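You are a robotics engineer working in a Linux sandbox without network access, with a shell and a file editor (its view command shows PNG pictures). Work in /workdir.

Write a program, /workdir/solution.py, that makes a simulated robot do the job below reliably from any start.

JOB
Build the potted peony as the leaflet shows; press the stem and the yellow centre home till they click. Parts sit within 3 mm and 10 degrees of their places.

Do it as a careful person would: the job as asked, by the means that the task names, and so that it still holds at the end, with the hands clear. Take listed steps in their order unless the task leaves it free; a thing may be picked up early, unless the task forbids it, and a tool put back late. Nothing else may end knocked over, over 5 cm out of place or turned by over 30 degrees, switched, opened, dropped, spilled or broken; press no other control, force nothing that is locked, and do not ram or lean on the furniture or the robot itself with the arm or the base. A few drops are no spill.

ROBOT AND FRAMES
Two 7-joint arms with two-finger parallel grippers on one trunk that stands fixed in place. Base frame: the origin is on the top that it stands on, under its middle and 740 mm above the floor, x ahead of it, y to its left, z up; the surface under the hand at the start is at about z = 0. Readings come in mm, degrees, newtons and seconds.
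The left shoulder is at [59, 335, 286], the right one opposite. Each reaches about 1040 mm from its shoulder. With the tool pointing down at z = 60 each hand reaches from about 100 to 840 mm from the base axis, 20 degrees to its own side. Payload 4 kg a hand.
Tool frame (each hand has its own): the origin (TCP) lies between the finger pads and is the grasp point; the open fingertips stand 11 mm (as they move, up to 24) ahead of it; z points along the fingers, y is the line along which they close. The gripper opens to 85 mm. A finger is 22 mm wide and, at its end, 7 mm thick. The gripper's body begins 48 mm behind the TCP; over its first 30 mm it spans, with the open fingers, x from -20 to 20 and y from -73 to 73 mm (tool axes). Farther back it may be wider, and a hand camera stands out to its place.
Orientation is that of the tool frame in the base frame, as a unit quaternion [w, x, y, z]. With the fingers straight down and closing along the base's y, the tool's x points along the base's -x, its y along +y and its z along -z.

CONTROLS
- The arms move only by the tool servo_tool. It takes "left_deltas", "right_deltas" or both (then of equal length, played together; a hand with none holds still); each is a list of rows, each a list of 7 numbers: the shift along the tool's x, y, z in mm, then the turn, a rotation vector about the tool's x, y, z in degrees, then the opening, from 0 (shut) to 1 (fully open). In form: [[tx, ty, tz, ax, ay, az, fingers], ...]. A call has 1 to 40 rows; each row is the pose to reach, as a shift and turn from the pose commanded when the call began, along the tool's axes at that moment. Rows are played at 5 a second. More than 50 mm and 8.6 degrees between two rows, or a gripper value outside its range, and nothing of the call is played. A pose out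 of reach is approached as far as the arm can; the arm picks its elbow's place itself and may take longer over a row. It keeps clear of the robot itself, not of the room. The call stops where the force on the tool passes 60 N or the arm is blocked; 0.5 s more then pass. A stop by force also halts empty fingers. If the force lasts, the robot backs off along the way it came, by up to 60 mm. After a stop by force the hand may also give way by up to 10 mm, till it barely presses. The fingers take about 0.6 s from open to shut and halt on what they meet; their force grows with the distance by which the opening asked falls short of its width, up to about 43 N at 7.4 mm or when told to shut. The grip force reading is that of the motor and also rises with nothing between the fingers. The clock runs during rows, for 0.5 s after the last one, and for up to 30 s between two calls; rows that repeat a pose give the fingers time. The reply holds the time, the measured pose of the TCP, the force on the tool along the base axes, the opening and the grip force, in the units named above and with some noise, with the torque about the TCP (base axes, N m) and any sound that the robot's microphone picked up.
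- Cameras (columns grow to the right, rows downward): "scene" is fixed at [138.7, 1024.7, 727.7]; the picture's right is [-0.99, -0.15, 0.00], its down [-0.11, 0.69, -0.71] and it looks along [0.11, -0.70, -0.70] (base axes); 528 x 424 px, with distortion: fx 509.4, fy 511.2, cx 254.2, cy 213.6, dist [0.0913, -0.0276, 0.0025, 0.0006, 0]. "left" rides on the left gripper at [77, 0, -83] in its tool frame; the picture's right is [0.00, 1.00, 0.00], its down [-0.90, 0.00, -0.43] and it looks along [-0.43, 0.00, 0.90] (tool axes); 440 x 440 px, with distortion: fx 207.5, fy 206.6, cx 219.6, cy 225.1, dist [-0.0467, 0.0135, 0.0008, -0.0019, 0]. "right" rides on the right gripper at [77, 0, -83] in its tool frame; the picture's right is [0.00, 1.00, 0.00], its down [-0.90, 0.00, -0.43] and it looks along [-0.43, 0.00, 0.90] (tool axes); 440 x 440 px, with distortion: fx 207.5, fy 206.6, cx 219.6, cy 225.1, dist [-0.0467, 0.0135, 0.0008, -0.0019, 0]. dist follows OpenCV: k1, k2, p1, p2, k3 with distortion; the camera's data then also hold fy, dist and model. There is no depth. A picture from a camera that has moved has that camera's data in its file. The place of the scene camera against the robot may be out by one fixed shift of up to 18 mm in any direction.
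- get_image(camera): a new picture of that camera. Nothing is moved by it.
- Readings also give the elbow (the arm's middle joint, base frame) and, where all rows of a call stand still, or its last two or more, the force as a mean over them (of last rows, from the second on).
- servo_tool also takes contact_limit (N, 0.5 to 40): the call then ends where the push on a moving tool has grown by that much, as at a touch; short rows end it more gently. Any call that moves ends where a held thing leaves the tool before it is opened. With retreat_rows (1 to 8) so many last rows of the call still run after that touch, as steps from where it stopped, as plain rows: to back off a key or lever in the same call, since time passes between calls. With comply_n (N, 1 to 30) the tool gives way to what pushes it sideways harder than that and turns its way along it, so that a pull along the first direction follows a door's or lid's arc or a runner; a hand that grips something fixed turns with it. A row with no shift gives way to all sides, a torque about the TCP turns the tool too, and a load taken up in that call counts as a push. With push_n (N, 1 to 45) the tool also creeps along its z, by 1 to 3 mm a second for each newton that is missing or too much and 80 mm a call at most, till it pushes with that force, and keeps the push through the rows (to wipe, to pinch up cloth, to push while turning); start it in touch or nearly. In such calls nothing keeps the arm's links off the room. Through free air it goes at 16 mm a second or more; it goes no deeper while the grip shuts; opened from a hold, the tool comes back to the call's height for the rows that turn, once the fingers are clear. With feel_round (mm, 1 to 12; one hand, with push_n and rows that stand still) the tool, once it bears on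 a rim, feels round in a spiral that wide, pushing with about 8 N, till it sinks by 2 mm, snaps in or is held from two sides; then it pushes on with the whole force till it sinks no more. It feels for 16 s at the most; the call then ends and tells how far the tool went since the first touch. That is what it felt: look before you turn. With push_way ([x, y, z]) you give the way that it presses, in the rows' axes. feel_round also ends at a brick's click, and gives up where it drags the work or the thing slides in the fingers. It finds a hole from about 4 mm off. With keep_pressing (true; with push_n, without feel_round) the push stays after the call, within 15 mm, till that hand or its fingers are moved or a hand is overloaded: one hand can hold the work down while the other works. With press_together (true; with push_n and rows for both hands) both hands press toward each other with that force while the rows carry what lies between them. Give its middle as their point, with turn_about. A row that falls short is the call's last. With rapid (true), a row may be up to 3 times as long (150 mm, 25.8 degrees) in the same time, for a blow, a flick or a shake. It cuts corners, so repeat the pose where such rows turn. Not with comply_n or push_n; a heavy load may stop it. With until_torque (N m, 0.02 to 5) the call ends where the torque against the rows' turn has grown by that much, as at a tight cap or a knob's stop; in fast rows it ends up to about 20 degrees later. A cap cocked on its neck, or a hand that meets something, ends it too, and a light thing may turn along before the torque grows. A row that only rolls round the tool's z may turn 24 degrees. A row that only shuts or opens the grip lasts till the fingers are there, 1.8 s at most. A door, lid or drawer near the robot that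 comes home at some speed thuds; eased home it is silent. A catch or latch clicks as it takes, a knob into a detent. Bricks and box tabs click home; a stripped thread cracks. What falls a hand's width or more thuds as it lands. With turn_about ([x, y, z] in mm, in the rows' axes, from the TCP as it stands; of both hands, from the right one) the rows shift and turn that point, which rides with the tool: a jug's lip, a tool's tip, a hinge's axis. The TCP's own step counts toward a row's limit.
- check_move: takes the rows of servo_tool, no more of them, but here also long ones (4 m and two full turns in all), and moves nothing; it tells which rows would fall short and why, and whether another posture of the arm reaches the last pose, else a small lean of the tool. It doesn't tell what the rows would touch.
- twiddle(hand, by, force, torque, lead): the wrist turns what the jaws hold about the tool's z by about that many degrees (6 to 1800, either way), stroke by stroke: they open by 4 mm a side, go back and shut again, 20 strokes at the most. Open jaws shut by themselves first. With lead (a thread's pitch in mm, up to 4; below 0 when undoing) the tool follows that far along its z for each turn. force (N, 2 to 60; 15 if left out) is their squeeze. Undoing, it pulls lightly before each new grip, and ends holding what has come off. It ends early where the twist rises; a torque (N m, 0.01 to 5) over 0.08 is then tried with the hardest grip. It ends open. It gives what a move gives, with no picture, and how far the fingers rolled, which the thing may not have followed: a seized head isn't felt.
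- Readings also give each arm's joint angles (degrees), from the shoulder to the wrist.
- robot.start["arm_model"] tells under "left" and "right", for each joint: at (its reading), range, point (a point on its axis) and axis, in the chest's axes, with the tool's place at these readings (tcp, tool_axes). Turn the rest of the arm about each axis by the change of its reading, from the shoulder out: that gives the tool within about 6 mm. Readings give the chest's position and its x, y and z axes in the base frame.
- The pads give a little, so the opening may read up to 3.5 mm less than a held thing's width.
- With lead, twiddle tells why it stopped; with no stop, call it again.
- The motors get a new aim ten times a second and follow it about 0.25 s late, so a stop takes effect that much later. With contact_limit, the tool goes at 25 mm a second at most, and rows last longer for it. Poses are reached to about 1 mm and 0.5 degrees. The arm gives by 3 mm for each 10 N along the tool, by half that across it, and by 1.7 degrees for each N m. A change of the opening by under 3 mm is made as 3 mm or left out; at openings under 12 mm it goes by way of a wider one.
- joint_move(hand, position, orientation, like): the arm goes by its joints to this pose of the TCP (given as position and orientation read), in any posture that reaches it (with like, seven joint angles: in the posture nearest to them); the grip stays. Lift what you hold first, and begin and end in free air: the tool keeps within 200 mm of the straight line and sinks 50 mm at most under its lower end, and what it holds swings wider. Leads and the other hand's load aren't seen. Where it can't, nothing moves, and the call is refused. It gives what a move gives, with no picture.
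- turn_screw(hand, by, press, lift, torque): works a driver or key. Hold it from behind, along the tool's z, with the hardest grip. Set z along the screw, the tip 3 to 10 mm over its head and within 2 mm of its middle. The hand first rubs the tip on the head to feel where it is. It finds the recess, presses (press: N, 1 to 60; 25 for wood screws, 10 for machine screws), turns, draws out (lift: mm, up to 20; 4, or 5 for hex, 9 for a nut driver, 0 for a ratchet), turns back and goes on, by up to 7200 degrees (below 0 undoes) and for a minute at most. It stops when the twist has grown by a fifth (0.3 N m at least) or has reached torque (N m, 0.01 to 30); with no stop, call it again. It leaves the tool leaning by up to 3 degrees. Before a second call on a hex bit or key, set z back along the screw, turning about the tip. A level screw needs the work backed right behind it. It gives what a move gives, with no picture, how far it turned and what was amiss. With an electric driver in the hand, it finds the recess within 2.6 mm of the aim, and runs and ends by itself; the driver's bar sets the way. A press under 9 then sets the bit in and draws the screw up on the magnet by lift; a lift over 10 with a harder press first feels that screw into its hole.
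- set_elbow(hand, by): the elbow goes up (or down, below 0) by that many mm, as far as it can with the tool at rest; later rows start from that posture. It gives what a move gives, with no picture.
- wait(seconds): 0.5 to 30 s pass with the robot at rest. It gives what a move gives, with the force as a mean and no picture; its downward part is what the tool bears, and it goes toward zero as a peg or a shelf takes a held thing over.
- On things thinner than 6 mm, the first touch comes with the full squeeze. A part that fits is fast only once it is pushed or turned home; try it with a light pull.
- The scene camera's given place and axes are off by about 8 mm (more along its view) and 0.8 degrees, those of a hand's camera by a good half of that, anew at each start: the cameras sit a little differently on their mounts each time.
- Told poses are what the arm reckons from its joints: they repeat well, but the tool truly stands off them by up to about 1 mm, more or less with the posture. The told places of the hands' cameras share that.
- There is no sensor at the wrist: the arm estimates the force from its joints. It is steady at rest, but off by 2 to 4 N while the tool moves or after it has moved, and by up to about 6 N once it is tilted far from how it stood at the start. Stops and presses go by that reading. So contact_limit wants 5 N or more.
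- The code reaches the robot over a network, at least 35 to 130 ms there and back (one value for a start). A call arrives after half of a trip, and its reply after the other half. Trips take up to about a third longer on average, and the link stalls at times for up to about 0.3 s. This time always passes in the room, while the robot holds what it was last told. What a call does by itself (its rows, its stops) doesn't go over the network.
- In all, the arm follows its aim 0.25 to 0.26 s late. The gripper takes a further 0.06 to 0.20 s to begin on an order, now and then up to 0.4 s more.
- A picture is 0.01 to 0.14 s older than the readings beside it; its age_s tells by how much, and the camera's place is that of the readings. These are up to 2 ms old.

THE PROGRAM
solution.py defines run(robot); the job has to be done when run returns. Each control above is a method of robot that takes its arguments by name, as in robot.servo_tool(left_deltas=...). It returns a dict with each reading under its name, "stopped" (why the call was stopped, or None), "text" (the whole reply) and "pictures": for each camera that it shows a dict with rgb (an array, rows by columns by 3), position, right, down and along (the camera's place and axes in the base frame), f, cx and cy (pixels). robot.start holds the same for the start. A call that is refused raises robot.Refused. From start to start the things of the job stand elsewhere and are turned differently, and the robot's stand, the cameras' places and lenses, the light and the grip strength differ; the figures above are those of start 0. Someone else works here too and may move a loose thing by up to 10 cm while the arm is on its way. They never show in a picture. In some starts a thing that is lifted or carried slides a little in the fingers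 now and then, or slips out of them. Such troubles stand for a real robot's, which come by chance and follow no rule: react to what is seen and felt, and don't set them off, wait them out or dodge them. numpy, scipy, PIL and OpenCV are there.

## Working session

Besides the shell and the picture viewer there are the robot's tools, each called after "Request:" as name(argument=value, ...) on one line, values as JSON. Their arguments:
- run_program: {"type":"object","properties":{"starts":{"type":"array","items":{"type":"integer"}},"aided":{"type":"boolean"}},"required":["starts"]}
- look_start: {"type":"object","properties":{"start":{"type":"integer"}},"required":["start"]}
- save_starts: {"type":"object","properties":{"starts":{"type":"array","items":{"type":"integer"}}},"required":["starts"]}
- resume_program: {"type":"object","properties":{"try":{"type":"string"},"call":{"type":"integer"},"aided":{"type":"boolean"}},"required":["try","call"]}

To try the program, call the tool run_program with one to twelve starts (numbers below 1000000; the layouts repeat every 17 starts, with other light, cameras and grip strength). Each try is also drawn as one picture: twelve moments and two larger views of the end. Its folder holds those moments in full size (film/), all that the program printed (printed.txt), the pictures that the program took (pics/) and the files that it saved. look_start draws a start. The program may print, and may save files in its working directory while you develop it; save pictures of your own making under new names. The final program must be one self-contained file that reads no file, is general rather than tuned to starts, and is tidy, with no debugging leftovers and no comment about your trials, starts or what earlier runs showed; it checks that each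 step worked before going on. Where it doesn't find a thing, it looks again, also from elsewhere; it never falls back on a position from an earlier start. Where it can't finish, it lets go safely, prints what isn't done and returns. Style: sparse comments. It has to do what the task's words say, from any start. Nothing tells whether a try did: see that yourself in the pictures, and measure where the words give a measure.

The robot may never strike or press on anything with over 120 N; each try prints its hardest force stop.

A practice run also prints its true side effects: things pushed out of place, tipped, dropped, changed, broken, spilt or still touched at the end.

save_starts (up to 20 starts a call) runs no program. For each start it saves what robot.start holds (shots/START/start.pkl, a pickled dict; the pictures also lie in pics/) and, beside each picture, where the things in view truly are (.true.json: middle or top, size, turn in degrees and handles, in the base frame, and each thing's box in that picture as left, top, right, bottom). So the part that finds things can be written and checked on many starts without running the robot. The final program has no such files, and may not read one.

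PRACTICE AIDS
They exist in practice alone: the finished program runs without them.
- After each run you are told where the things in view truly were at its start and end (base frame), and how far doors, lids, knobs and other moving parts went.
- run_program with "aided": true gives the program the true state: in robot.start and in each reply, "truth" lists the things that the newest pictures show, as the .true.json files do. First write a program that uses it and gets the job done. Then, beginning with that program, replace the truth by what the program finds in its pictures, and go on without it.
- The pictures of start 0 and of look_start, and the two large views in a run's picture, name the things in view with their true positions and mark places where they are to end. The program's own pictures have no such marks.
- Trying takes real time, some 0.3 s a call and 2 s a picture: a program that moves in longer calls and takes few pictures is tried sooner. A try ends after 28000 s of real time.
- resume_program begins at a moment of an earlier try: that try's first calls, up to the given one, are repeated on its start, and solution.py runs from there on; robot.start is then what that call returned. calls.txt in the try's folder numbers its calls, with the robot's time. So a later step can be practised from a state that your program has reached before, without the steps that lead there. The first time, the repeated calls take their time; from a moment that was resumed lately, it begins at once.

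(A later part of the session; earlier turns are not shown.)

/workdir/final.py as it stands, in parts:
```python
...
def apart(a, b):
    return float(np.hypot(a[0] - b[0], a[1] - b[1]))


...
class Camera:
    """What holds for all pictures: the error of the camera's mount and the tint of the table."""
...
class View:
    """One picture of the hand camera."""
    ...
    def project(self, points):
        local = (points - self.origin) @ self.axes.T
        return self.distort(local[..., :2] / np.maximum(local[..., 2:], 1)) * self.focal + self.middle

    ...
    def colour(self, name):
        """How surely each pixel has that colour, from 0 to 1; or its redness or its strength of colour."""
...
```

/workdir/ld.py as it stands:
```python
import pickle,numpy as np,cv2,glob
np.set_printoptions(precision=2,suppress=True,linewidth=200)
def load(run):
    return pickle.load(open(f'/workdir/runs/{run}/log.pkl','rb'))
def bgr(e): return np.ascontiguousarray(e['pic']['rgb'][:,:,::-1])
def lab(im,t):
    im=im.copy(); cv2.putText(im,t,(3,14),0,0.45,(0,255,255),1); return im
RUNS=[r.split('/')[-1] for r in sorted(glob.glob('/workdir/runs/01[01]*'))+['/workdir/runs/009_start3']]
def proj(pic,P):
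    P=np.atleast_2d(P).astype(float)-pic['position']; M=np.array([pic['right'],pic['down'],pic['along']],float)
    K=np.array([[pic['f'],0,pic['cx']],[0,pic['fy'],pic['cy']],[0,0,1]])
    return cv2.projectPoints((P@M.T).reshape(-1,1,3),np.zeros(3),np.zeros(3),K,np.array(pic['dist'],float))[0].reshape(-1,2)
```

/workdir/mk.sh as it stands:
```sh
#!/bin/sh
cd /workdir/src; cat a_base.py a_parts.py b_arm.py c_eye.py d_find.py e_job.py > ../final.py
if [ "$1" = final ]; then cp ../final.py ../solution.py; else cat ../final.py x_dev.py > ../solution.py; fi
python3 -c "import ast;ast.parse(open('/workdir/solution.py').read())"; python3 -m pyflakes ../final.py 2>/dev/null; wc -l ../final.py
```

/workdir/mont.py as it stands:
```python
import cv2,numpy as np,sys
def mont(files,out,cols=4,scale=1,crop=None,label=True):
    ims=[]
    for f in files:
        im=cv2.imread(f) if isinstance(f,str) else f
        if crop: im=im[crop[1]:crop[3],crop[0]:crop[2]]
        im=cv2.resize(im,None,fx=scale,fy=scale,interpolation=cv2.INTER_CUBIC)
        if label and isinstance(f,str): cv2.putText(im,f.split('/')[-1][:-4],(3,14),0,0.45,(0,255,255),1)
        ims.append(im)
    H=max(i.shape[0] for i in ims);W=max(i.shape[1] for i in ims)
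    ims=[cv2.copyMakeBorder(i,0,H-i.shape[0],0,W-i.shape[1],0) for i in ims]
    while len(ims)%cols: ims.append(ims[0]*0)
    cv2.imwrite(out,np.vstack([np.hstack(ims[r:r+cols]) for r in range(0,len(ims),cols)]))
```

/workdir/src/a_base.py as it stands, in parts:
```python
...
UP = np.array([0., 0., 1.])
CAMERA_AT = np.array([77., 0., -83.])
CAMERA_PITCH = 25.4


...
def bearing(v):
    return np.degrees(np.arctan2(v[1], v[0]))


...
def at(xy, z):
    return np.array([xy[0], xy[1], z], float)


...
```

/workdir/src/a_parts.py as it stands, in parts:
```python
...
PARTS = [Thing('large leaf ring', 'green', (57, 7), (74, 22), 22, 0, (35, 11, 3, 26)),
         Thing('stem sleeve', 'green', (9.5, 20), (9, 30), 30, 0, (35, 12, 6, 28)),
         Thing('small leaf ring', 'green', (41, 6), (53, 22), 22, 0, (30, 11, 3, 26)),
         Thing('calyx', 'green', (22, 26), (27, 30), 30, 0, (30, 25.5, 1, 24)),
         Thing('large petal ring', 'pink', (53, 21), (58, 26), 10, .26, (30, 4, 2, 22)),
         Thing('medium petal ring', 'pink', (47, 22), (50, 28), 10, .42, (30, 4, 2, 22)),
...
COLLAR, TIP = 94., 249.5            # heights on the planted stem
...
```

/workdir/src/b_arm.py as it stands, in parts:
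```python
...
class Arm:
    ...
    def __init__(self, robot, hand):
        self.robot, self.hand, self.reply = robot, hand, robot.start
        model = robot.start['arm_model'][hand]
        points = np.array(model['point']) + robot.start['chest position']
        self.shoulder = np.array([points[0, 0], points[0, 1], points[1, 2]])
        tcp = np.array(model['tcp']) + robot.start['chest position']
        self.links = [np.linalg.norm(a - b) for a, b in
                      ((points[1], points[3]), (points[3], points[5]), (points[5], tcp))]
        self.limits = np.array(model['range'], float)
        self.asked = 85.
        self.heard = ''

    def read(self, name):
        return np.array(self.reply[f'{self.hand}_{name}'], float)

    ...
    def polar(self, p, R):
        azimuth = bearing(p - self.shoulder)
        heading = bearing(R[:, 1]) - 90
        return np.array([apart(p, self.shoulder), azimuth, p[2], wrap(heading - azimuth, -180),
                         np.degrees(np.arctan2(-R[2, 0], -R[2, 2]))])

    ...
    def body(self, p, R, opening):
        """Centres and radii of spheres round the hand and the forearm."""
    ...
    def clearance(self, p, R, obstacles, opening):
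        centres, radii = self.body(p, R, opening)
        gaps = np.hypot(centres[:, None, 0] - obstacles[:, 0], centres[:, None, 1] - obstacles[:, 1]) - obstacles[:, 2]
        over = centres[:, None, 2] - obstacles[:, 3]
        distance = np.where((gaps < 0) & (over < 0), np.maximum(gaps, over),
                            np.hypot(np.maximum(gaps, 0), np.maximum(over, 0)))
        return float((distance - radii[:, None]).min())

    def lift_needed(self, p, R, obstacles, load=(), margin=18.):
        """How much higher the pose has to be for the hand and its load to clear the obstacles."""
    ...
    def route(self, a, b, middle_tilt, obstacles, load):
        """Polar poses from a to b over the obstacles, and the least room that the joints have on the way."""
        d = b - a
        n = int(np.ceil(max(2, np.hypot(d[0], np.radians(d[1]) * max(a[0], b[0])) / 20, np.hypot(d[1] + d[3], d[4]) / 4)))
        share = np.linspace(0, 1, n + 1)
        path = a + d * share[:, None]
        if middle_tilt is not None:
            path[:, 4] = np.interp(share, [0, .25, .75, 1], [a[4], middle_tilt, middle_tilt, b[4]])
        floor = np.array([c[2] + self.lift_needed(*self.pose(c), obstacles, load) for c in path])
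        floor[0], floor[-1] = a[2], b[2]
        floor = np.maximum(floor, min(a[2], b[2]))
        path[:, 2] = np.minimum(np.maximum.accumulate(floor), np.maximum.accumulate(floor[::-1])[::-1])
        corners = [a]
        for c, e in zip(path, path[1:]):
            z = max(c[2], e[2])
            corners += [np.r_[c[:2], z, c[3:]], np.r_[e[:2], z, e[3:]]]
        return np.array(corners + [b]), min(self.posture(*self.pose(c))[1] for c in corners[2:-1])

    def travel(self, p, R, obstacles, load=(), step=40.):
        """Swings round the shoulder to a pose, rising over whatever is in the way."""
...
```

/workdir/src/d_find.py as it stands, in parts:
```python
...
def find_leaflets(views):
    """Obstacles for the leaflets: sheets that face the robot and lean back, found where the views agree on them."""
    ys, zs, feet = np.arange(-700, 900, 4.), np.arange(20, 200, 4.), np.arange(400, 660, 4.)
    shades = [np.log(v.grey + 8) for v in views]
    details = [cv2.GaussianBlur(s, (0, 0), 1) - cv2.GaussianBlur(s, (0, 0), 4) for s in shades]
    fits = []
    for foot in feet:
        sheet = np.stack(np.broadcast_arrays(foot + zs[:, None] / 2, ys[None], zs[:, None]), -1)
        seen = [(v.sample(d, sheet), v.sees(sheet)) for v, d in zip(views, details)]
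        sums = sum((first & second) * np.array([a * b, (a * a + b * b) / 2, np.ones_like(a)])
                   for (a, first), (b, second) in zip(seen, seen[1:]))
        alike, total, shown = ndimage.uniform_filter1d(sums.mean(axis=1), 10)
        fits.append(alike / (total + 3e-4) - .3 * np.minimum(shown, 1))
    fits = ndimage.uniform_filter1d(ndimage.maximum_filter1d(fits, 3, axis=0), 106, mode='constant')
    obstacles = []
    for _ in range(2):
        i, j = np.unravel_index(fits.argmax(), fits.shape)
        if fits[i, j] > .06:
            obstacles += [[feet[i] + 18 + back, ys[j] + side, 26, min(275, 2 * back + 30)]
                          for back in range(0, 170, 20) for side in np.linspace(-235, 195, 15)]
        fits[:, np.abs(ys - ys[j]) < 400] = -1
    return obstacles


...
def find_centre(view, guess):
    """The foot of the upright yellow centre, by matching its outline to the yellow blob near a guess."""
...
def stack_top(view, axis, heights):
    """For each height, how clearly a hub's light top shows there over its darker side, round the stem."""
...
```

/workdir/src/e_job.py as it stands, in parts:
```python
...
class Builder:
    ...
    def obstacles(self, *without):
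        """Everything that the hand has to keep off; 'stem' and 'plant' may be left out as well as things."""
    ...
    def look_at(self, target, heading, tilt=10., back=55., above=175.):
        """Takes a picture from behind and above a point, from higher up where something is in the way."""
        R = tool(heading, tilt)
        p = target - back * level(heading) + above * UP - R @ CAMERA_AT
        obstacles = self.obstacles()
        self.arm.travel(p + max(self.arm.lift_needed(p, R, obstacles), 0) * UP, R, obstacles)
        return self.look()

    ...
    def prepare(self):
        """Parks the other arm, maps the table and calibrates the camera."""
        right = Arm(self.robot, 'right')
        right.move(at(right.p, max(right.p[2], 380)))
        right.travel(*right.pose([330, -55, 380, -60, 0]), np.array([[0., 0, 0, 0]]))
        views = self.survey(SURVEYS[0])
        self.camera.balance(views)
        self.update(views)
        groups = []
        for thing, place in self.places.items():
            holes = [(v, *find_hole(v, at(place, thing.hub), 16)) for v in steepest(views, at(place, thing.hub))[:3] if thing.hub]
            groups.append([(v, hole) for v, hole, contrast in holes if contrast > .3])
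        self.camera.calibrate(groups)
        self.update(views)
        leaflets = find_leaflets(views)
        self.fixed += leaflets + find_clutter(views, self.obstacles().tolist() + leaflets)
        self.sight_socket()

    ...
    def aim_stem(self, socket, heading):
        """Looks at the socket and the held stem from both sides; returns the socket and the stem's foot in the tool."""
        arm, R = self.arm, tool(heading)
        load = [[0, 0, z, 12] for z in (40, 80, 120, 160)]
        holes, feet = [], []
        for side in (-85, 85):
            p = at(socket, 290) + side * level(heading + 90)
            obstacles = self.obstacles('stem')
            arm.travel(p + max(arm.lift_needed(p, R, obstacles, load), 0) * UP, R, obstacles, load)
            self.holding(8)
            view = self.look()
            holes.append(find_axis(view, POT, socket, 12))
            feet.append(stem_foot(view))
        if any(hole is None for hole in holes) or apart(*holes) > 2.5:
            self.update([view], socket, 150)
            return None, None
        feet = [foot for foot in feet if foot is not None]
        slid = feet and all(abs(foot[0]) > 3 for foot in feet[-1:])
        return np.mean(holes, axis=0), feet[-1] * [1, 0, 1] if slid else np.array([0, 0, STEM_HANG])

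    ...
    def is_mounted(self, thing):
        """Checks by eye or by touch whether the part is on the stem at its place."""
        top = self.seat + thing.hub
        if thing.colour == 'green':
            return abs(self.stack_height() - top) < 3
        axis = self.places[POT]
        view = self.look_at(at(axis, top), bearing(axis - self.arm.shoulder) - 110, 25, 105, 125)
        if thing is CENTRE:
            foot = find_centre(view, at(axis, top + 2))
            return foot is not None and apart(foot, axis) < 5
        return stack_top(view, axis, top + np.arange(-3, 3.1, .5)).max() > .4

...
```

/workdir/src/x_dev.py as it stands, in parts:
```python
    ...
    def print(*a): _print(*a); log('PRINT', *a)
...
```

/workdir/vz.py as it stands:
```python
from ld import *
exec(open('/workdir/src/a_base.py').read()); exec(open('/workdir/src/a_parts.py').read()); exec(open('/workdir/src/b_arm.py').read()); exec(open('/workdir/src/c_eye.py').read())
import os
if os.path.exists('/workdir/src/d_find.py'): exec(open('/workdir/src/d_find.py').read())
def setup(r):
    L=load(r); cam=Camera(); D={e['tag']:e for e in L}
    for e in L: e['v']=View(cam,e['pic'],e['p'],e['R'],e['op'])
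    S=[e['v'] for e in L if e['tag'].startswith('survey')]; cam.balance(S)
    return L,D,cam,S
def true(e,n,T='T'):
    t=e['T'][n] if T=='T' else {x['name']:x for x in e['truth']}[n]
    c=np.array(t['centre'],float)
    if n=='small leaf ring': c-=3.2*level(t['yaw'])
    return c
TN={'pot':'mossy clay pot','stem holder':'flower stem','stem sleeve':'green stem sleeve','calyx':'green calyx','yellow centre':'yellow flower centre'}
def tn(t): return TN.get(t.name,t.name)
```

View /workdir/v/a.png

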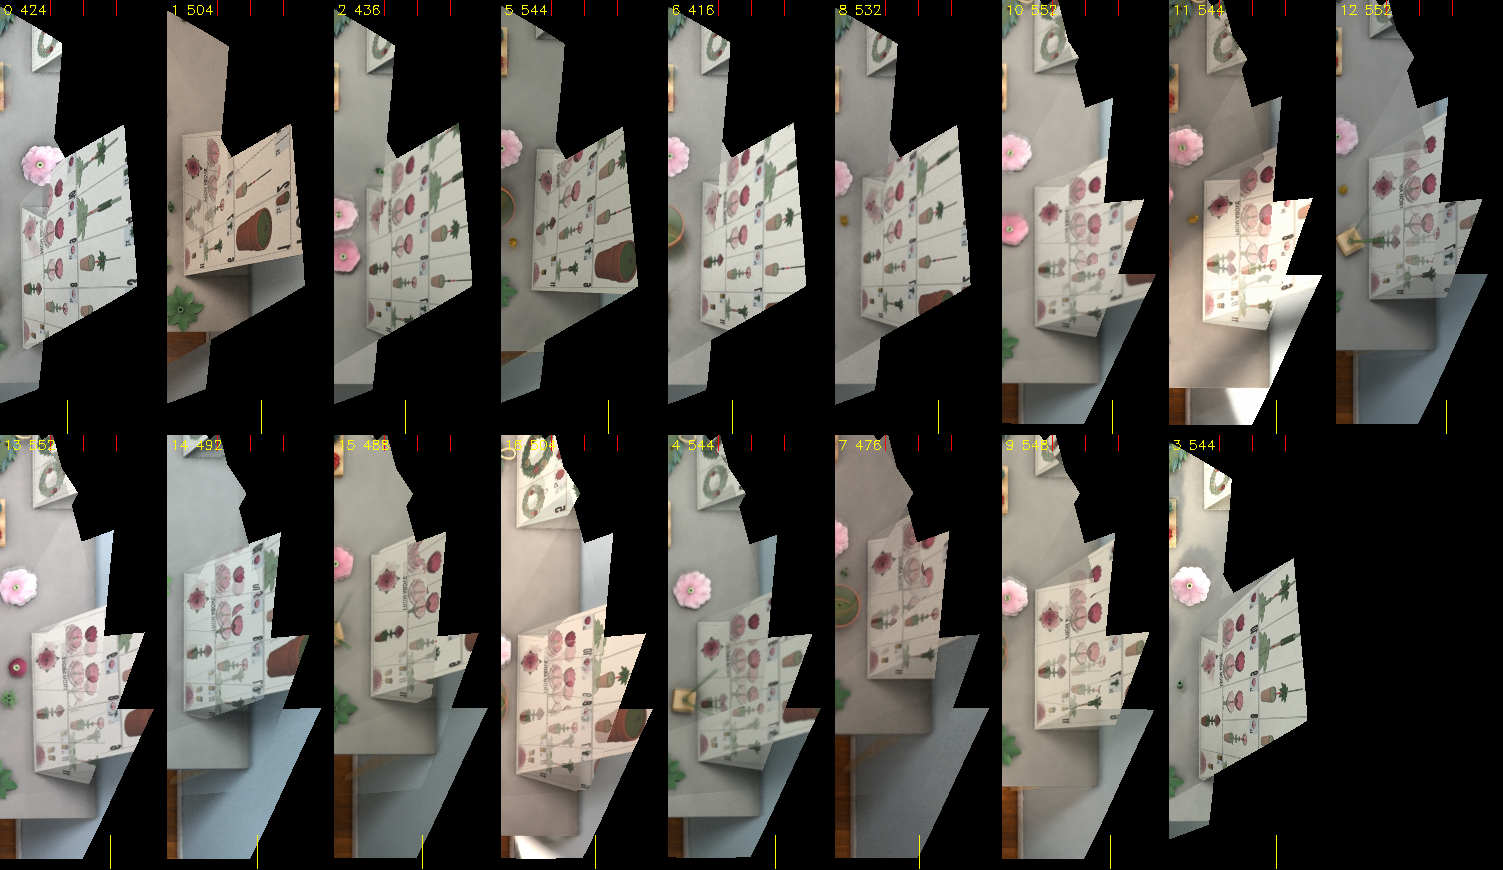

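```bash
cd /workdir && cat >> vz.py <<'E'
def setup2(r):
    L=load(r); cam=Camera()
    for e in L: e['v']=View(cam,e['pic'],e['p'],e['R'],e['op'])
    cam.tint=L[-1]['tint']; cam.error=L[-1]['error']
    return L,cam,[e['v'] for e in L[:6]]
E
cat > w2.py <<'E'
from vz import *
import sys
for r in sys.argv[1:]:
    L,cam,S=setup2(r)
    lf=np.array(find_leaflets(S))
    print(r,[(lf[k,0]-18,lf[k,1]+235) for k in range(0,len(lf),135)],[(n,t['centre'],t.get('size')) for n,t in L[-1]['T'].items() if 'leaflet' in n or 'instr' in n])
print(list(L[-1]['T']))
E
python3 w2.py 012_start17 012_start24 012_start27 012_start30; python3 - <<'E'
import pickle
s=pickle.load(open('/workdir/shots/0/start.pkl','rb')) if __import__('os').path.exists('/workdir/shots/0/start.pkl') else None
import numpy as np
m=s['arm_model']['left']; print(np.array(m['range'])); P=np.array(m['point']); print(P, m['tcp'])
E
```

```text
012_start17 [(np.float64(520.0), np.float64(460.0)), (np.float64(548.0), np.float64(-340.0))] [('peony leaflet', [613.0, 424.0, 133.0], [420.0, 193.0, 265.0])]
012_start24 [(np.float64(552.0), np.float64(152.0)), (np.float64(404.0), np.float64(-464.0))] [('peony leaflet', [648.0, 124.0, 133.0], [420.0, 193.0, 265.0])]
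012_start27 [(np.float64(548.0), np.float64(400.0)), (np.float64(552.0), np.float64(-340.0))] [('peony leaflet', [644.0, 370.0, 133.0], [420.0, 193.0, 265.0])]
012_start30 [(np.float64(552.0), np.float64(432.0)), (np.float64(544.0), np.float64(-140.0))] [('peony leaflet', [645.0, 398.0, 133.0], [420.0, 193.0, 265.0])]
['mossy clay pot', 'large leaf ring', 'green stem sleeve', 'small leaf ring', 'green calyx', 'large petal ring', 'medium petal ring', 'small petal ring', 'tiny petal ring', 'flower stem', 'yellow flower centre', 'teal succulent', 'red berry cluster', 'cream rose', 'drilled board', 'drilled block', 'peony leaflet', 'wreath ring', 'pine cone']
[[-175.  175.]
 [-126.  126.]
 [-175.  175.]
 [   2.  145.]
 [-175.  175.]
 [-117.  117.]
 [-175.  175.]]
[[  60.   330.  -128.3]
 [  59.2  335.3    0. ]
 [  66.   342.8  210.3]
 [  76.7  338.3  420.4]
 [ 261.7  431.1  395. ]
 [ 354.3  481.   382.2]
 [ 354.4  480.9  214.7]] [354.4, 480.9, 72.7]
```

```bash
cd /workdir && python3 - <<'E'
import re
def sub(f,a,b):
    s=open(f).read(); assert s.count(a)==1,(f,a,s.count(a)); open(f,'w').write(s.replace(a,b))
sub('src/a_base.py',"CAMERA_PITCH = 25.4\n","")
B='src/b_arm.py'
sub(B,"        self.heard = ''\n\n","        self.heard = ''\n        self.wall = np.inf\n\n")
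sub(B,"        return float((distance - radii[:, None]).min())\n","""        return float(min((distance - radii[:, None]).min(), self.wall - (centres[:, 0] + radii).max()))

    def off_wall(self, p, R):
        \"\"\"The position, drawn back as far as the wall behind the table requires.\"\"\"
        centres, radii = self.body(p, R, 85)
        return p - [max((centres[:, 0] + radii).max() - self.wall, 0), 0, 0]

    def freed(self, p, R, obstacles, load=()):
        \"\"\"The nearest position that is off the wall and above the obstacles.\"\"\"
        p = self.off_wall(p, R)
        return p + max(self.lift_needed(p, R, obstacles, load), 0) * UP
""")
sub(B,"        floor = np.array([c[2]","        path[1:-1] = [self.polar(self.off_wall(p, R), R) for p, R in map(self.pose, path[1:-1])]\n        floor = np.array([c[2]")
D='src/d_find.py'
sub(D,"""        fits[:, np.abs(ys - ys[j]) < 400] = -1
""","""        fits[:, np.abs(ys - ys[j]) < 400] = -1
        fits[np.abs(feet - feet[i]) > 40] = -1
""")
J='src/e_job.py'
sub(J,"self.arm.travel(p + max(self.arm.lift_needed(p, R, obstacles), 0) * UP, R, obstacles)","self.arm.travel(self.arm.freed(p, R, obstacles), R, obstacles)")
sub(J,"arm.travel(p + max(arm.lift_needed(p, R, obstacles, load), 0) * UP, R, obstacles, load)","arm.travel(arm.freed(p, R, obstacles, load), R, obstacles, load)")
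sub(J,"        self.fixed += leaflets +","        self.arm.wall = min([row[0] + 177 for row in leaflets], default=max(p[0] for p in self.places.values()) + 130)\n        self.fixed += leaflets +")
sub(J,"bearing(axis - self.arm.shoulder) - 110","bearing(at(axis, 0) - self.arm.shoulder) - 110")
E
./mk.sh; grep -n "polar" src/b_arm.py
```

```text
1167 ../final.py
135:    def polar(self, p, R):
141:    def pose(self, polar):
142:        radius, azimuth, z, heading, tilt = polar
196:        path[1:-1] = [self.polar(self.off_wall(p, R), R) for p, R in map(self.pose, path[1:-1])]
209:        a, b = self.polar(self.p, self.R), self.polar(p, R)
```

Request:
run_program(starts=[17,35,36,37,38,39], aided=true)

```text
start 17: the program ran to its end; ended at 679 s after 560 calls; force stops 0; side effects: none; picture: runs/013_start17/film.png
truly, at the start (base frame, mm): mossy clay pot middle [349.0, 380.0, 41.0], turned -93.0 degrees; large leaf ring middle [403.0, 634.0, 11.0], turned -87.0 degrees; green stem sleeve middle [224.0, 341.0, 15.0], turned 153.0 degrees; small leaf ring middle [197.0, 136.0, 11.0], turned 89.0 degrees; green calyx middle [161.0, 355.0, 15.0], turned 33.0 degrees; large petal ring middle [565.0, 92.0, 13.0], turned 142.0 degrees; medium petal ring middle [378.0, 214.0, 14.0], turned -3.0 degrees; small petal ring middle [90.0, 595.0, 14.0], turned -110.0 degrees; tiny petal ring middle [177.0, 454.0, 12.0], turned -169.0 degrees; flower stem middle [417.0, 503.0, 104.0], turned -103.0 degrees; yellow flower centre middle [250.0, 263.0, 13.0], turned 38.0 degrees; teal succulent middle [350.0, -97.0, 25.0], turned -16.0 degrees; red berry cluster middle [428.0, -97.0, 26.0], turned 58.0 degrees; teal succulent middle [272.0, -97.0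, 25.0], turned -90.0 degrees; drilled block middle [417.0, 503.0, 17.0], turned -103.0 degrees; peony leaflet middle [613.0, 424.0, 133.0], turned -91.0 degrees
truly, at the end (base frame, mm): mossy clay pot middle [349.0, 381.0, 41.0], turned -93.0 degrees; large leaf ring middle [350.0, 380.0, 105.0], turned 178.0 degrees; green stem sleeve middle [350.0, 380.0, 131.0], turned -50.0 degrees; small leaf ring middle [346.0, 382.0, 157.0], turned 159.0 degrees; green calyx middle [350.0, 380.0, 183.0], turned 60.0 degrees; large petal ring middle [350.0, 378.0, 211.0], turned -73.0 degrees; medium petal ring middle [349.0, 380.0, 222.0], turned 100.0 degrees; small petal ring middle [349.0, 380.0, 232.0], turned 179.0 degrees; tiny petal ring middle [349.0, 380.0, 240.0], turned 167.0 degrees; yellow flower centre middle [349.0, 381.0, 253.0], turned 165.0 degrees; drilled block middle [417.0, 503.0, 17.0], turned -103.0 degrees; drilled board middle [350.0, -645.0, 9.0], turned -90.0 degrees; wreath ring middle [385.0, -391.0, 13.0], turned -90.0 degrees
Again: the small leaf ring has moved or does not stand upright
Again: the small leaf ring is not where it was
Again: the yellow centre is not on its seat
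Again: the yellow centre is not to be seen
Again: the yellow centre is not to be seen
Again: the yellow centre is not to be seen
Again: the yellow centre is not to be seen
Again: the yellow centre is not to be seen
Again: the yellow centre is not to be seen
Again: the yellow centre is not to be seen
Not finished: the yellow centre is not on the stem
Not on the stem: yellow centre

start 35: the program ran to its end; ended at 671 s after 563 calls; force stops 0; side effects: none; picture: runs/013_start35/film.png
truly, at the start (base frame, mm): mossy clay pot middle [342.0, 220.0, 41.0], turned -91.0 degrees; large leaf ring middle [486.0, 529.0, 11.0], turned 82.0 degrees; green stem sleeve middle [460.0, 226.0, 15.0], turned 14.0 degrees; small leaf ring middle [227.0, -122.0, 11.0], turned -103.0 degrees; green calyx middle [434.0, 394.0, 15.0], turned -175.0 degrees; large petal ring middle [395.0, -60.0, 13.0], turned 109.0 degrees; medium petal ring middle [223.0, 22.0, 14.0], turned 160.0 degrees; small petal ring middle [323.0, 466.0, 14.0], turned -84.0 degrees; tiny petal ring middle [95.0, 180.0, 12.0], turned 117.0 degrees; flower stem middle [309.0, 369.0, 104.0], turned -81.0 degrees; yellow flower centre middle [435.0, 295.0, 13.0], turned -74.0 degrees; drilled block middle [309.0, 369.0, 17.0], turned -81.0 degrees; peony leaflet middle [594.0, 220.0, 133.0], turned -90.0 degrees; red berry cluster middle [378.0, -247.0, 26.0], turned 58.0 degrees; teal succulent middle [300.0, -247.0, 25.0], turned -16.0 degrees; teal succulent middle [222.0, -247.0, 25.0], turned -90.0 degrees
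truly, at the end (base frame, mm): mossy clay pot middle [342.0, 220.0, 41.0], turned -91.0 degrees; large leaf ring middle [342.0, 221.0, 105.0], turned -146.0 degrees; green stem sleeve middle [342.0, 221.0, 131.0], turned -22.0 degrees; small leaf ring middle [343.0, 217.0, 157.0], turned -67.0 degrees; green calyx middle [342.0, 221.0, 183.0], turned 139.0 degrees; large petal ring middle [340.0, 221.0, 211.0], turned -173.0 degrees; medium petal ring middle [342.0, 221.0, 222.0], turned -156.0 degrees; small petal ring middle [343.0, 221.0, 233.0], turned -68.0 degrees; tiny petal ring middle [345.0, 244.0, 251.0], turned 157.0 degrees; flower stem middle [342.0, 220.0, 152.0], turned -112.0 degrees; yellow flower centre middle [435.0, 295.0, 13.0], turned -74.0 degrees; wreath ring middle [335.0, -541.0, 13.0], turned -90.0 degrees; drilled board middle [300.0, -795.0, 9.0], turned -90.0 degrees; drilled block middle [309.0, 369.0, 17.0], turned -81.0 degrees; pine cone middle [222.0, -323.0, 30.0], turned -53.0 degrees; cream rose middle [300.0, -323.0, 26.0], turned 21.0 degrees
Again: the large petal ring has moved or does not stand upright
Again: the large petal ring is not where it was
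Again: stopped in row 5 (left hand): the held thing left the tool; the commanded pose is now the measured one
Again: stopped in row 5 (left hand): the held thing left the tool; the commanded pose is now the measured one
Again: the tiny petal ring is not to be seen
Again: the tiny petal ring is not to be seen
Again: the tiny petal ring is not to be seen
Again: the tiny petal ring is not to be seen
Again: the tiny petal ring is not to be seen
Again: the tiny petal ring is not to be seen
Again: the tiny petal ring is not to be seen
Not finished: the tiny petal ring is not on the stem
Not on the stem: tiny petal ring, yellow centre

start 36: the program ran to its end; ended at 456 s after 376 calls; force stops 0; side effects: none; picture: runs/013_start36/film.png
truly, at the start (base frame, mm): mossy clay pot middle [345.0, 384.0, 41.0], turned -97.0 degrees; large leaf ring middle [322.0, 660.0, 11.0], turned 90.0 degrees; green stem sleeve middle [584.0, 110.0, 15.0], turned -154.0 degrees; small leaf ring middle [255.0, 25.0, 11.0], turned 119.0 degrees; green calyx middle [256.0, 278.0, 15.0], turned -12.0 degrees; large petal ring middle [466.0, 242.0, 13.0], turned 1.0 degrees; medium petal ring middle [477.0, 369.0, 14.0], turned 4.0 degrees; small petal ring middle [159.0, 432.0, 14.0], turned 91.0 degrees; tiny petal ring middle [157.0, 569.0, 12.0], turned -50.0 degrees; flower stem middle [268.0, 521.0, 104.0], turned -106.0 degrees; yellow flower centre middle [131.0, 238.0, 13.0], turned -87.0 degrees; drilled block middle [268.0, 521.0, 17.0], turned -106.0 degrees; teal succulent middle [350.0, -97.0, 25.0], turned -16.0 degrees; red berry cluster middle [428.0, -97.0, 26.0], turned 58.0 degrees; teal succulent middle [272.0, -97.0, 25.0], turned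 -90.0 degrees; cream rose middle [350.0, -173.0, 26.0], turned 21.0 degrees
truly, at the end (base frame, mm): mossy clay pot middle [345.0, 383.0, 41.0], turned -97.0 degrees; large leaf ring middle [345.0, 383.0, 105.0], turned -6.0 degrees; green stem sleeve middle [345.0, 383.0, 131.0], turned 15.0 degrees; small leaf ring middle [341.0, 384.0, 157.0], turned -179.0 degrees; green calyx middle [345.0, 384.0, 183.0], turned 138.0 degrees; large petal ring middle [344.0, 384.0, 211.0], turned 168.0 degrees; medium petal ring middle [345.0, 383.0, 222.0], turned 162.0 degrees; small petal ring middle [345.0, 383.0, 232.0], turned 99.0 degrees; tiny petal ring middle [345.0, 382.0, 240.0], turned -99.0 degrees; flower stem middle [345.0, 383.0, 152.0], turned -138.0 degrees; yellow flower centre middle [131.0, 238.0, 13.0], turned -87.0 degrees; drilled board middle [350.0, -645.0, 9.0], turned -90.0 degrees; wreath ring middle [385.0, -391.0, 13.0], turned -90.0 degrees
Again: the yellow centre does not stand upright
Again: the yellow centre does not stand upright
Again: the yellow centre does not stand upright
Again: the yellow centre does not stand upright
Again: the yellow centre does not stand upright
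Again: the yellow centre does not stand upright
Again: the yellow centre does not stand upright
Again: the yellow centre does not stand upright
Not finished: the yellow centre is not on the stem
Not on the stem: yellow centre

start 37: the program ran to its end; ended at 618 s after 450 calls; force stops 0; side effects: none; picture: runs/013_start37/film.png
truly, at the start (base frame, mm): mossy clay pot middle [330.0, 380.0, 41.0], turned -92.0 degrees; large leaf ring middle [421.0, 630.0, 11.0], turned -89.0 degrees; green stem sleeve middle [479.0, 343.0, 15.0], turned 44.0 degrees; small leaf ring middle [158.0, 90.0, 11.0], turned 114.0 degrees; green calyx middle [299.0, 621.0, 15.0], turned -33.0 degrees; large petal ring middle [504.0, 48.0, 13.0], turned -11.0 degrees; medium petal ring middle [377.0, 214.0, 14.0], turned 59.0 degrees; small petal ring middle [210.0, 463.0, 14.0], turned 102.0 degrees; tiny petal ring middle [209.0, 346.0, 12.0], turned 59.0 degrees; flower stem middle [382.0, 491.0, 104.0], turned -112.0 degrees; yellow flower centre middle [119.0, 272.0, 13.0], turned -15.0 degrees; teal succulent middle [350.0, -97.0, 25.0], turned -16.0 degrees; red berry cluster middle [428.0, -97.0, 26.0], turned 58.0 degrees; teal succulent middle [272.0, -97.0, 25.0], turned -90.0 degrees; drilled board middle [350.0, -135.0, 9.0], turned -90.0 degrees; cream rose middle [350.0, -173.0, 26.0], turned 21.0 degrees
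truly, at the end (base frame, mm): mossy clay pot middle [330.0, 381.0, 41.0], turned -92.0 degrees; large leaf ring middle [330.0, 381.0, 105.0], turned 50.0 degrees; small leaf ring middle [327.0, 379.0, 157.0], turned -159.0 degrees; large petal ring middle [329.0, 382.0, 211.0], turned 137.0 degrees; medium petal ring middle [377.0, 214.0, 14.0], turned 59.0 degrees; small petal ring middle [210.0, 463.0, 14.0], turned 102.0 degrees; tiny petal ring middle [209.0, 346.0, 12.0], turned 59.0 degrees; flower stem middle [330.0, 381.0, 152.0], turned -128.0 degrees; yellow flower centre middle [119.0, 272.0, 13.0], turned -15.0 degrees; drilled block middle [382.0, 491.0, 17.0], turned -112.0 degrees; drilled board middle [350.0, -645.0, 9.0], turned -90.0 degrees; wreath ring middle [385.0, -391.0, 13.0], turned -90.0 degrees
Again: the stem sleeve is not where it was
Again: the stem sleeve has moved or does not stand upright
Again: the stem sleeve is not where it was
Again: the large petal ring is not on its seat
Again: the large petal ring is not to be seen
Again: the large petal ring is not to be seen
Again: the large petal ring is not to be seen
Again: the large petal ring is not to be seen
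Again: the large petal ring is not to be seen
Again: the large petal ring is not to be seen
Again: the large petal ring is not to be seen
Not finished: the large petal ring is not on the stem
Not on the stem: large petal ring, medium petal ring, small petal ring, tiny petal ring, yellow centre

start 38: the program ran to its end; ended at 462 s after 356 calls; force stops 0; side effects: none; picture: runs/013_start38/film.png
truly, at the start (base frame, mm): mossy clay pot middle [340.0, 199.0, 41.0], turned -91.0 degrees; large leaf ring middle [441.0, 616.0, 11.0], turned -173.0 degrees; green stem sleeve middle [193.0, 484.0, 15.0], turned -36.0 degrees; small leaf ring middle [183.0, 56.0, 11.0], turned 73.0 degrees; green calyx middle [294.0, 493.0, 15.0], turned 81.0 degrees; large petal ring middle [526.0, 66.0, 13.0], turned 77.0 degrees; medium petal ring middle [280.0, 372.0, 14.0], turned 51.0 degrees; small petal ring middle [280.0, 612.0, 14.0], turned -50.0 degrees; tiny petal ring middle [162.0, 602.0, 12.0], turned 25.0 degrees; flower stem middle [498.0, 398.0, 104.0], turned -83.0 degrees; yellow flower centre middle [399.0, 403.0, 13.0], turned 3.0 degrees; teal succulent middle [350.0, -97.0, 25.0], turned -16.0 degrees; red berry cluster middle [428.0, -97.0, 26.0], turned 58.0 degrees; drilled block middle [498.0, 398.0, 17.0], turned -83.0 degrees; teal succulent middle [272.0, -97.0, 25.0], turned -90.0 degrees; peony leaflet middle [644.0, 370.0, 133.0], turned -90.0 degrees
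truly, at the end (base frame, mm): mossy clay pot middle [340.0, 200.0, 41.0], turned -91.0 degrees; large leaf ring middle [341.0, 200.0, 105.0], turned -171.0 degrees; green stem sleeve middle [341.0, 200.0, 131.0], turned -129.0 degrees; small leaf ring middle [339.0, 202.0, 157.0], turned 122.0 degrees; green calyx middle [340.0, 200.0, 183.0], turned 27.0 degrees; large petal ring middle [340.0, 198.0, 211.0], turned -70.0 degrees; medium petal ring middle [340.0, 199.0, 222.0], turned 22.0 degrees; small petal ring middle [340.0, 199.0, 232.0], turned -133.0 degrees; tiny petal ring middle [341.0, 198.0, 240.0], turned -61.0 degrees; yellow flower centre middle [340.0, 200.0, 253.0], turned -60.0 degrees; drilled board middle [350.0, -645.0, 9.0], turned -90.0 degrees; drilled block middle [497.0, 398.0, 17.0], turned -83.0 degrees; wreath ring middle [385.0, -391.0, 13.0], turned -90.0 degrees
The peony is built.

start 39: the program ran to its end; ended at 420 s after 356 calls; force stops 0; side effects: none; picture: runs/013_start39/film.png
truly, at the start (base frame, mm): mossy clay pot middle [427.0, 192.0, 41.0], turned -177.0 degrees; large leaf ring middle [425.0, 470.0, 11.0], turned -89.0 degrees; green stem sleeve middle [420.0, -114.0, 15.0], turned 75.0 degrees; small leaf ring middle [292.0, -30.0, 11.0], turned -48.0 degrees; green calyx middle [284.0, 350.0, 15.0], turned -98.0 degrees; large petal ring middle [448.0, 44.0, 13.0], turned -112.0 degrees; medium petal ring middle [215.0, 125.0, 14.0], turned 51.0 degrees; small petal ring middle [231.0, 480.0, 14.0], turned 173.0 degrees; tiny petal ring middle [287.0, 237.0, 12.0], turned 176.0 degrees; flower stem middle [406.0, 307.0, 104.0], turned -77.0 degrees; yellow flower centre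 middle [482.0, 326.0, 13.0], turned 112.0 degrees; teal succulent middle [350.0, -197.0, 25.0], turned -16.0 degrees; red berry cluster middle [428.0, -197.0, 26.0], turned 58.0 degrees; teal succulent middle [272.0, -197.0, 25.0], turned -90.0 degrees; drilled block middle [406.0, 307.0, 17.0], turned -77.0 degrees; drilled board middle [350.0, -235.0, 9.0], turned -90.0 degrees
truly, at the end (base frame, mm): mossy clay pot middle [428.0, 191.0, 41.0], turned -178.0 degrees; large leaf ring middle [429.0, 191.0, 105.0], turned -91.0 degrees; green stem sleeve middle [429.0, 191.0, 131.0], turned 77.0 degrees; small leaf ring middle [432.0, 191.0, 157.0], turned -3.0 degrees; green calyx middle [429.0, 191.0, 183.0], turned -110.0 degrees; large petal ring middle [430.0, 191.0, 211.0], turned -1.0 degrees; medium petal ring middle [429.0, 191.0, 222.0], turned 121.0 degrees; small petal ring middle [428.0, 191.0, 232.0], turned 113.0 degrees; tiny petal ring middle [428.0, 191.0, 240.0], turned -25.0 degrees; yellow flower centre middle [428.0, 191.0, 253.0], turned 84.0 degrees; peony leaflet middle [641.0, 260.0, 133.0], turned -88.0 degrees; drilled block middle [406.0, 306.0, 17.0], turned -77.0 degrees; wreath ring middle [385.0, -491.0, 13.0], turned -90.0 degrees; drilled board middle [350.0, -745.0, 9.0], turned -90.0 degrees
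Again: the yellow centre is not where it was
The peony is built.
```

```bash
cd /workdir && grep -n -A45 "picked small petal" runs/013_start35/log.txt | cut -c1-200; cat > w3.py <<'E'
from vz import *
from mont import mont
ims=[]
for r,tag,sel in (('013_start17','look_at/is_mounted',[-1]),('013_start38','look_at/is_mounted',[-1]),('013_start36','look_at/pick',[-1]),('013_start37','look_at/is_mounted',[-1]),('013_start38','look_at/is_mounted',[0]),('013_start35','look_at/pick',[-1])):
    L,cam,S=setup2(r)
    E=[e for e in L if e['tag']==tag]
    for k in sel: ims.append(lab(bgr(E[k]),r+tag))
mont(ims,'v/a.png',cols=3,label=False)
E
python3 w3.py
```

```text
77:393 picked small petal ring [322.7 465.9] w 16.9 foot [12.2  0.  28.9] pic 69
78-393   heading rel -112 room 26 clear 105
79-398   follow 0.45 [0. 0. 0. 0. 0.]
80-398   stem [341.7 220.5] pic 71
81-401   follow 0.29 [0. 0. 0. 0. 0.]
82-407   feel True short 3.7 z 249.8 thread
83-410   threaded True
84-411   mounted True
85-413   heading rel -136 room 21 clear 57
86-429   feel False short -0.5 z 26.7 pick
87-432 picked tiny petal ring [ 95.  179.2] w 53.6 foot [11.6  0.  24.5] pic 76
88-432   heading rel -112 room 27 clear 106
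89-439   follow 0.24 [0. 0. 0. 0. 0.]
90-439   stem [341.7 220.4] pic 78
91-442   follow 0.12 [0. 0. 0. 0. 0.]
92-444   feel True short 13.0 z 276.0 thread
93-445   follow 0.14 [0. 0. 0. 0. 0.]
94-450   feel True short 12.9 z 275.9 thread
95-451   follow 0.03 [0. 0. 0. 0. 0.]
96-456   !! [344.9, 224.4, 263.1] 22.9 stopped in row 5 (left hand): the held thing left the tool; the commanded pose is now the measured one []
97-456 PRINT Again: stopped in row 5 (left hand): the held thing left the tool; the commanded pose is now the measured one
98-488 PRINT Again: the tiny petal ring is not to be seen
99-516 PRINT Again: the tiny petal ring is not to be seen
100-543 PRINT Again: the tiny petal ring is not to be seen
101-575 PRINT Again: the tiny petal ring is not to be seen
102-605 PRINT Again: the tiny petal ring is not to be seen
103-636 PRINT Again: the tiny petal ring is not to be seen
104-667 PRINT Again: the tiny petal ring is not to be seen
105-671 PRINT Not finished: the tiny petal ring is not on the stem
106-671 PRINT Not on the stem: tiny petal ring, yellow centre
```

View /workdir/v/a.png

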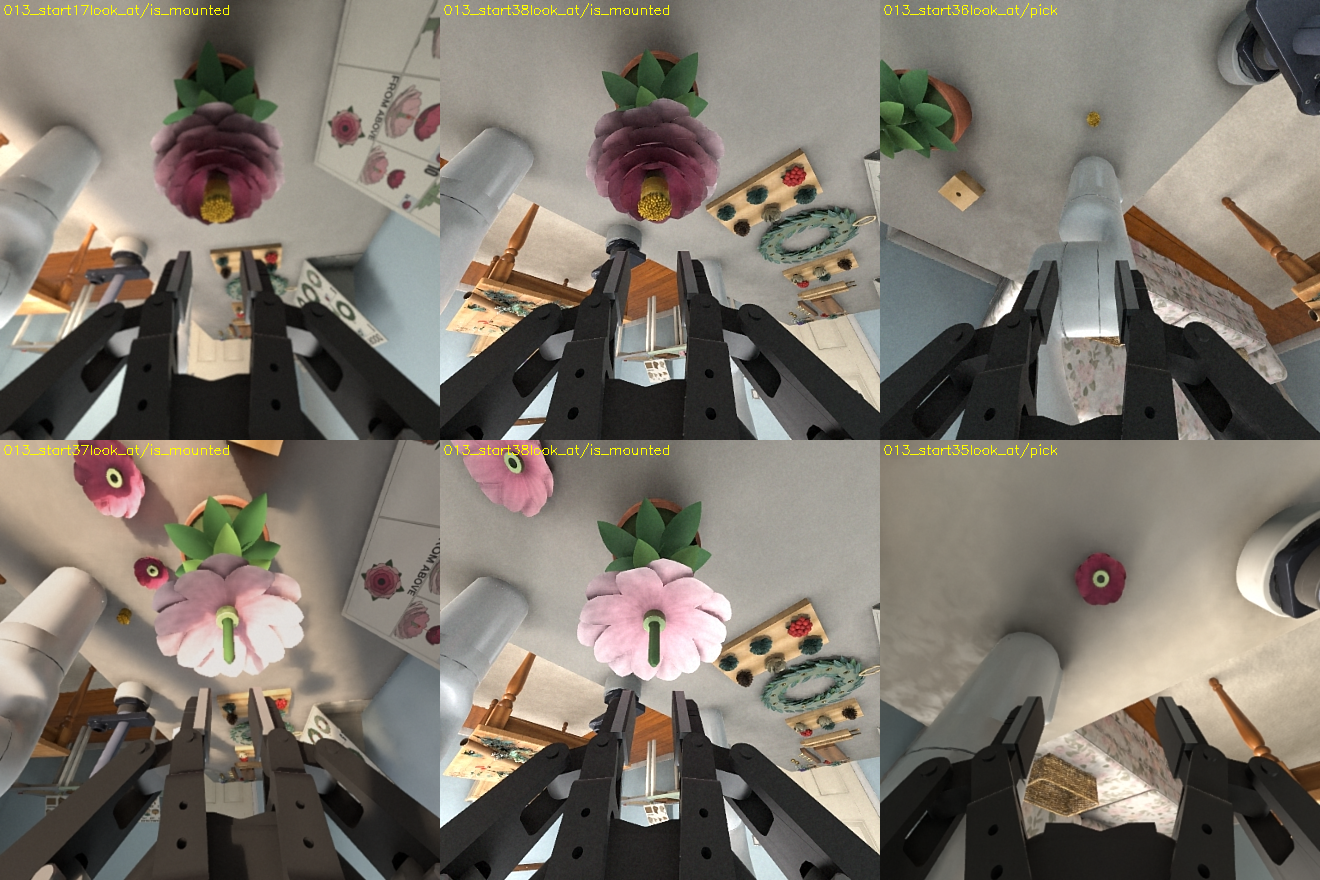

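```bash
cd /workdir && for r in 17 36 38 39; do grep -A7 "picked tiny" runs/013_start$r/log.txt | cut -c1-100 | tr '\n' ';'; echo; done; cat > w3.py <<'E'
from vz import *
from mont import mont
ims=[]
L,cam,S=setup2('013_start35')
for k in range(74,82):
    e=L[k]; t=[x for x in e['truth'] if 'tiny' in x['name']]
    if t: print(k,e['tag'],e['op'],e['R'].T@(np.array(t[0]['centre'])-e['p']),t[0]['size'])
    ims.append(lab(cv2.resize(bgr(e)[110:330,110:330],None,fx=1.6,fy=1.6,interpolation=cv2.INTER_CUBIC),str(k)+e['tag']))
mont(ims,'v/a.png',cols=4,label=False)
E
python3 w3.py
```

```text
405 picked tiny petal ring [177.4 454.2] w 52.5 foot [11.   0.  24.8] pic 67;405   heading rel -112 room 27 clear 131;410   follow 0.51 [0. 0. 0. 0. 0.];410   stem [349.1 381.4] pic 69;412   follow 0.42 [0. 0. 0. 0. 0.];418   feel False short -0.1 z 262.9 thread;421   threaded False;422   mounted True;
395 picked tiny petal ring [156.7 569.2] w 53.6 foot [11.  0. 25.] pic 64;395   heading rel -112 room 27 clear 127;401   follow 0.50 [0. 0. 0. 0. 0.];401   stem [344.4 383.3] pic 66;403   follow 0.40 [0. 0. 0. 0. 0.];407   feel False short 0.2 z 263.3 thread;410   threaded False;411   mounted True;
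406 picked tiny petal ring [160.6 601.8] w 53.7 foot [11.4  0.  25.3] pic 64;406   heading rel -111 room 27 clear 146;412   follow 0.52 [0. 0. 0. 0. 0.];412   stem [340.7 199.7] pic 66;415   follow 0.38 [0. 0. 0. 0. 0.];420   feel False short -0.1 z 263.5 thread;424   threaded False;425   mounted True;
362 picked tiny petal ring [288.5 236.8] w 53.9 foot [11.2  0.  25.5] pic 64;362   heading rel -111 room 21 clear 100;370   follow 0.36 [0. 0. 0. 0. 0.];370   stem [429.3 191.4] pic 66;373   follow 0.32 [0. 0. 0. 0. 0.];378   feel False short -0.2 z 263.5 thread;380   threaded False;382   mounted True;
74 pick/g 66.0 [19.31 -1.14 40.01] [53.0, 54.0, 24.0]
75 pick/g 53.6 [ 5.23 -0.77 14.3 ] [53.0, 54.0, 24.0]
76 aim/g 51.2 [ 4.34 -2.19 13.09] [53.0, 54.0, 24.0]
77 aim/g 51.2 [ 4.55 -1.92 12.63] [53.0, 54.0, 24.0]
78 thread/g 51.2 [ 4.66 -2.01 12.34] [53.0, 54.0, 24.0]
79 thread/g 51.2 [ 3.82 -2.78 12.01] [53.0, 54.0, 24.0]
80 thread/g 49.9 [ 2.24 -2.79 11.17] [53.0, 54.0, 24.0]
81 survey/search 30.7 [-368.95  -21.5    86.55] [53.0, 54.0, 24.0]
```

View /workdir/v/a.png

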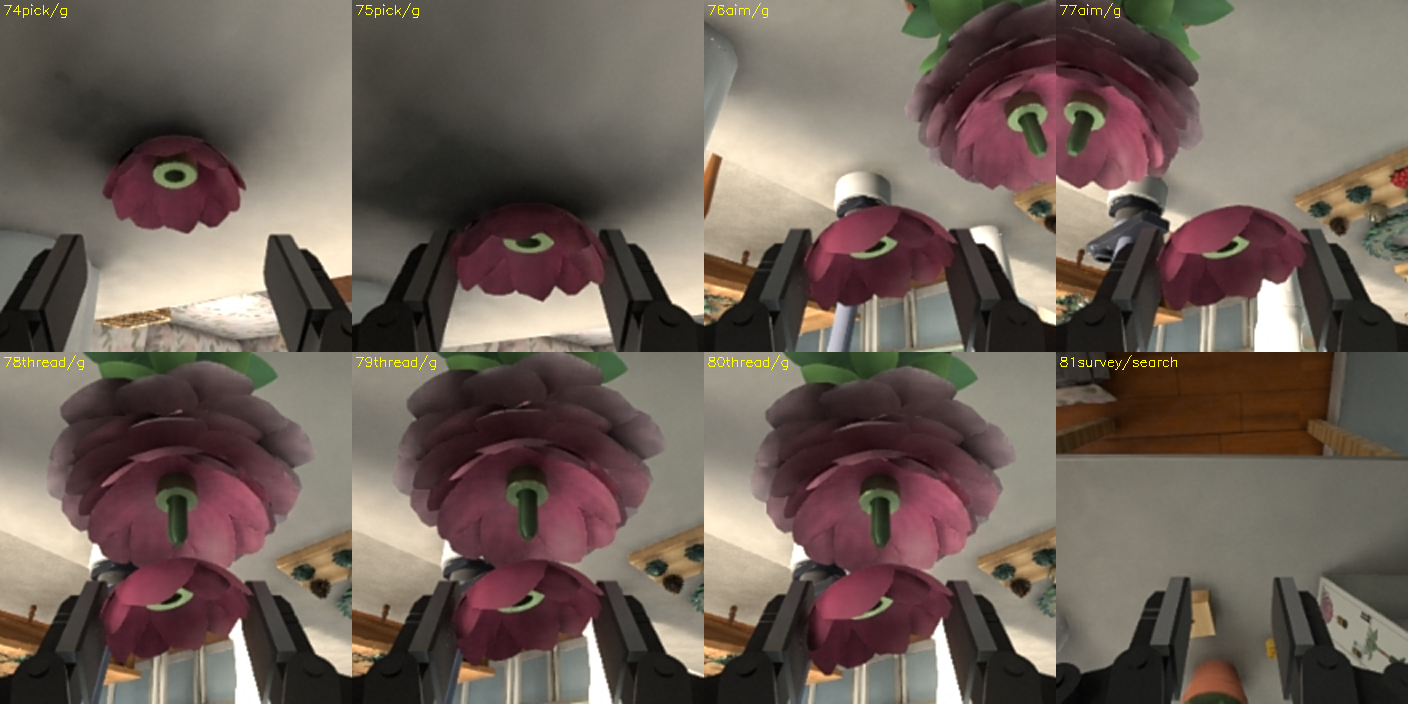

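```bash
cd /workdir && cat > w4.py <<'E'
from vz import *
from mont import mont
np.set_printoptions(precision=2,suppress=True,linewidth=220)
import glob,sys
ims=[]
for r in sorted(glob.glob('runs/013*')):
    r=r[5:]; L,cam,S=setup2(r)
    for e in L:
        if e['tag']=='look_at/is_mounted' and e['built']<8:
            top=COLLAR+sum(p.hub for p in PARTS[:e['built']+1])
            s=stack_top(e['v'],e['places']['pot'],top+np.arange(-14,6.1,1))
            print(r[9:],e['built'],'%.2f'%s[11:18].max(),'%.2f'%s[1:8].max(),s.argmax()-14)
    seen=0
    for e in L:
        if e['built']==8 and e['tag'] in('look_at/pick','pick/g','look_at/is_mounted') and seen<4 and e['op']>26:
            seen+=1; v=e['v']
            foot=at(e['places']['pot'],240) if 'mounted' in e['tag'] else at(true(e,'yellow flower centre'),0)
            c=v.project(foot+13*UP).astype(int); h=int(30*207/np.linalg.norm(foot-v.origin))
            cr=lambda im: cv2.resize(im[c[1]-h:c[1]+h,c[0]-h:c[0]+h],(150,150),interpolation=cv2.INTER_CUBIC)
            f=find_centre(v,foot)
            ims.append(np.vstack([lab(cr(bgr(e)),r[9:]+(' none' if f is None else ' %.1f'%apart(f,foot))),cv2.cvtColor(cr((v.colour('yellow')*255).astype(np.uint8)),8)]))
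mont(ims,'v/a.png',cols=8,label=False)
E
python3 w4.py | column -c 200
```

```text
bash: column: command not found
Exception ignored on flushing sys.stdout:
BrokenPipeError: [Errno 32] Broken pipe
```

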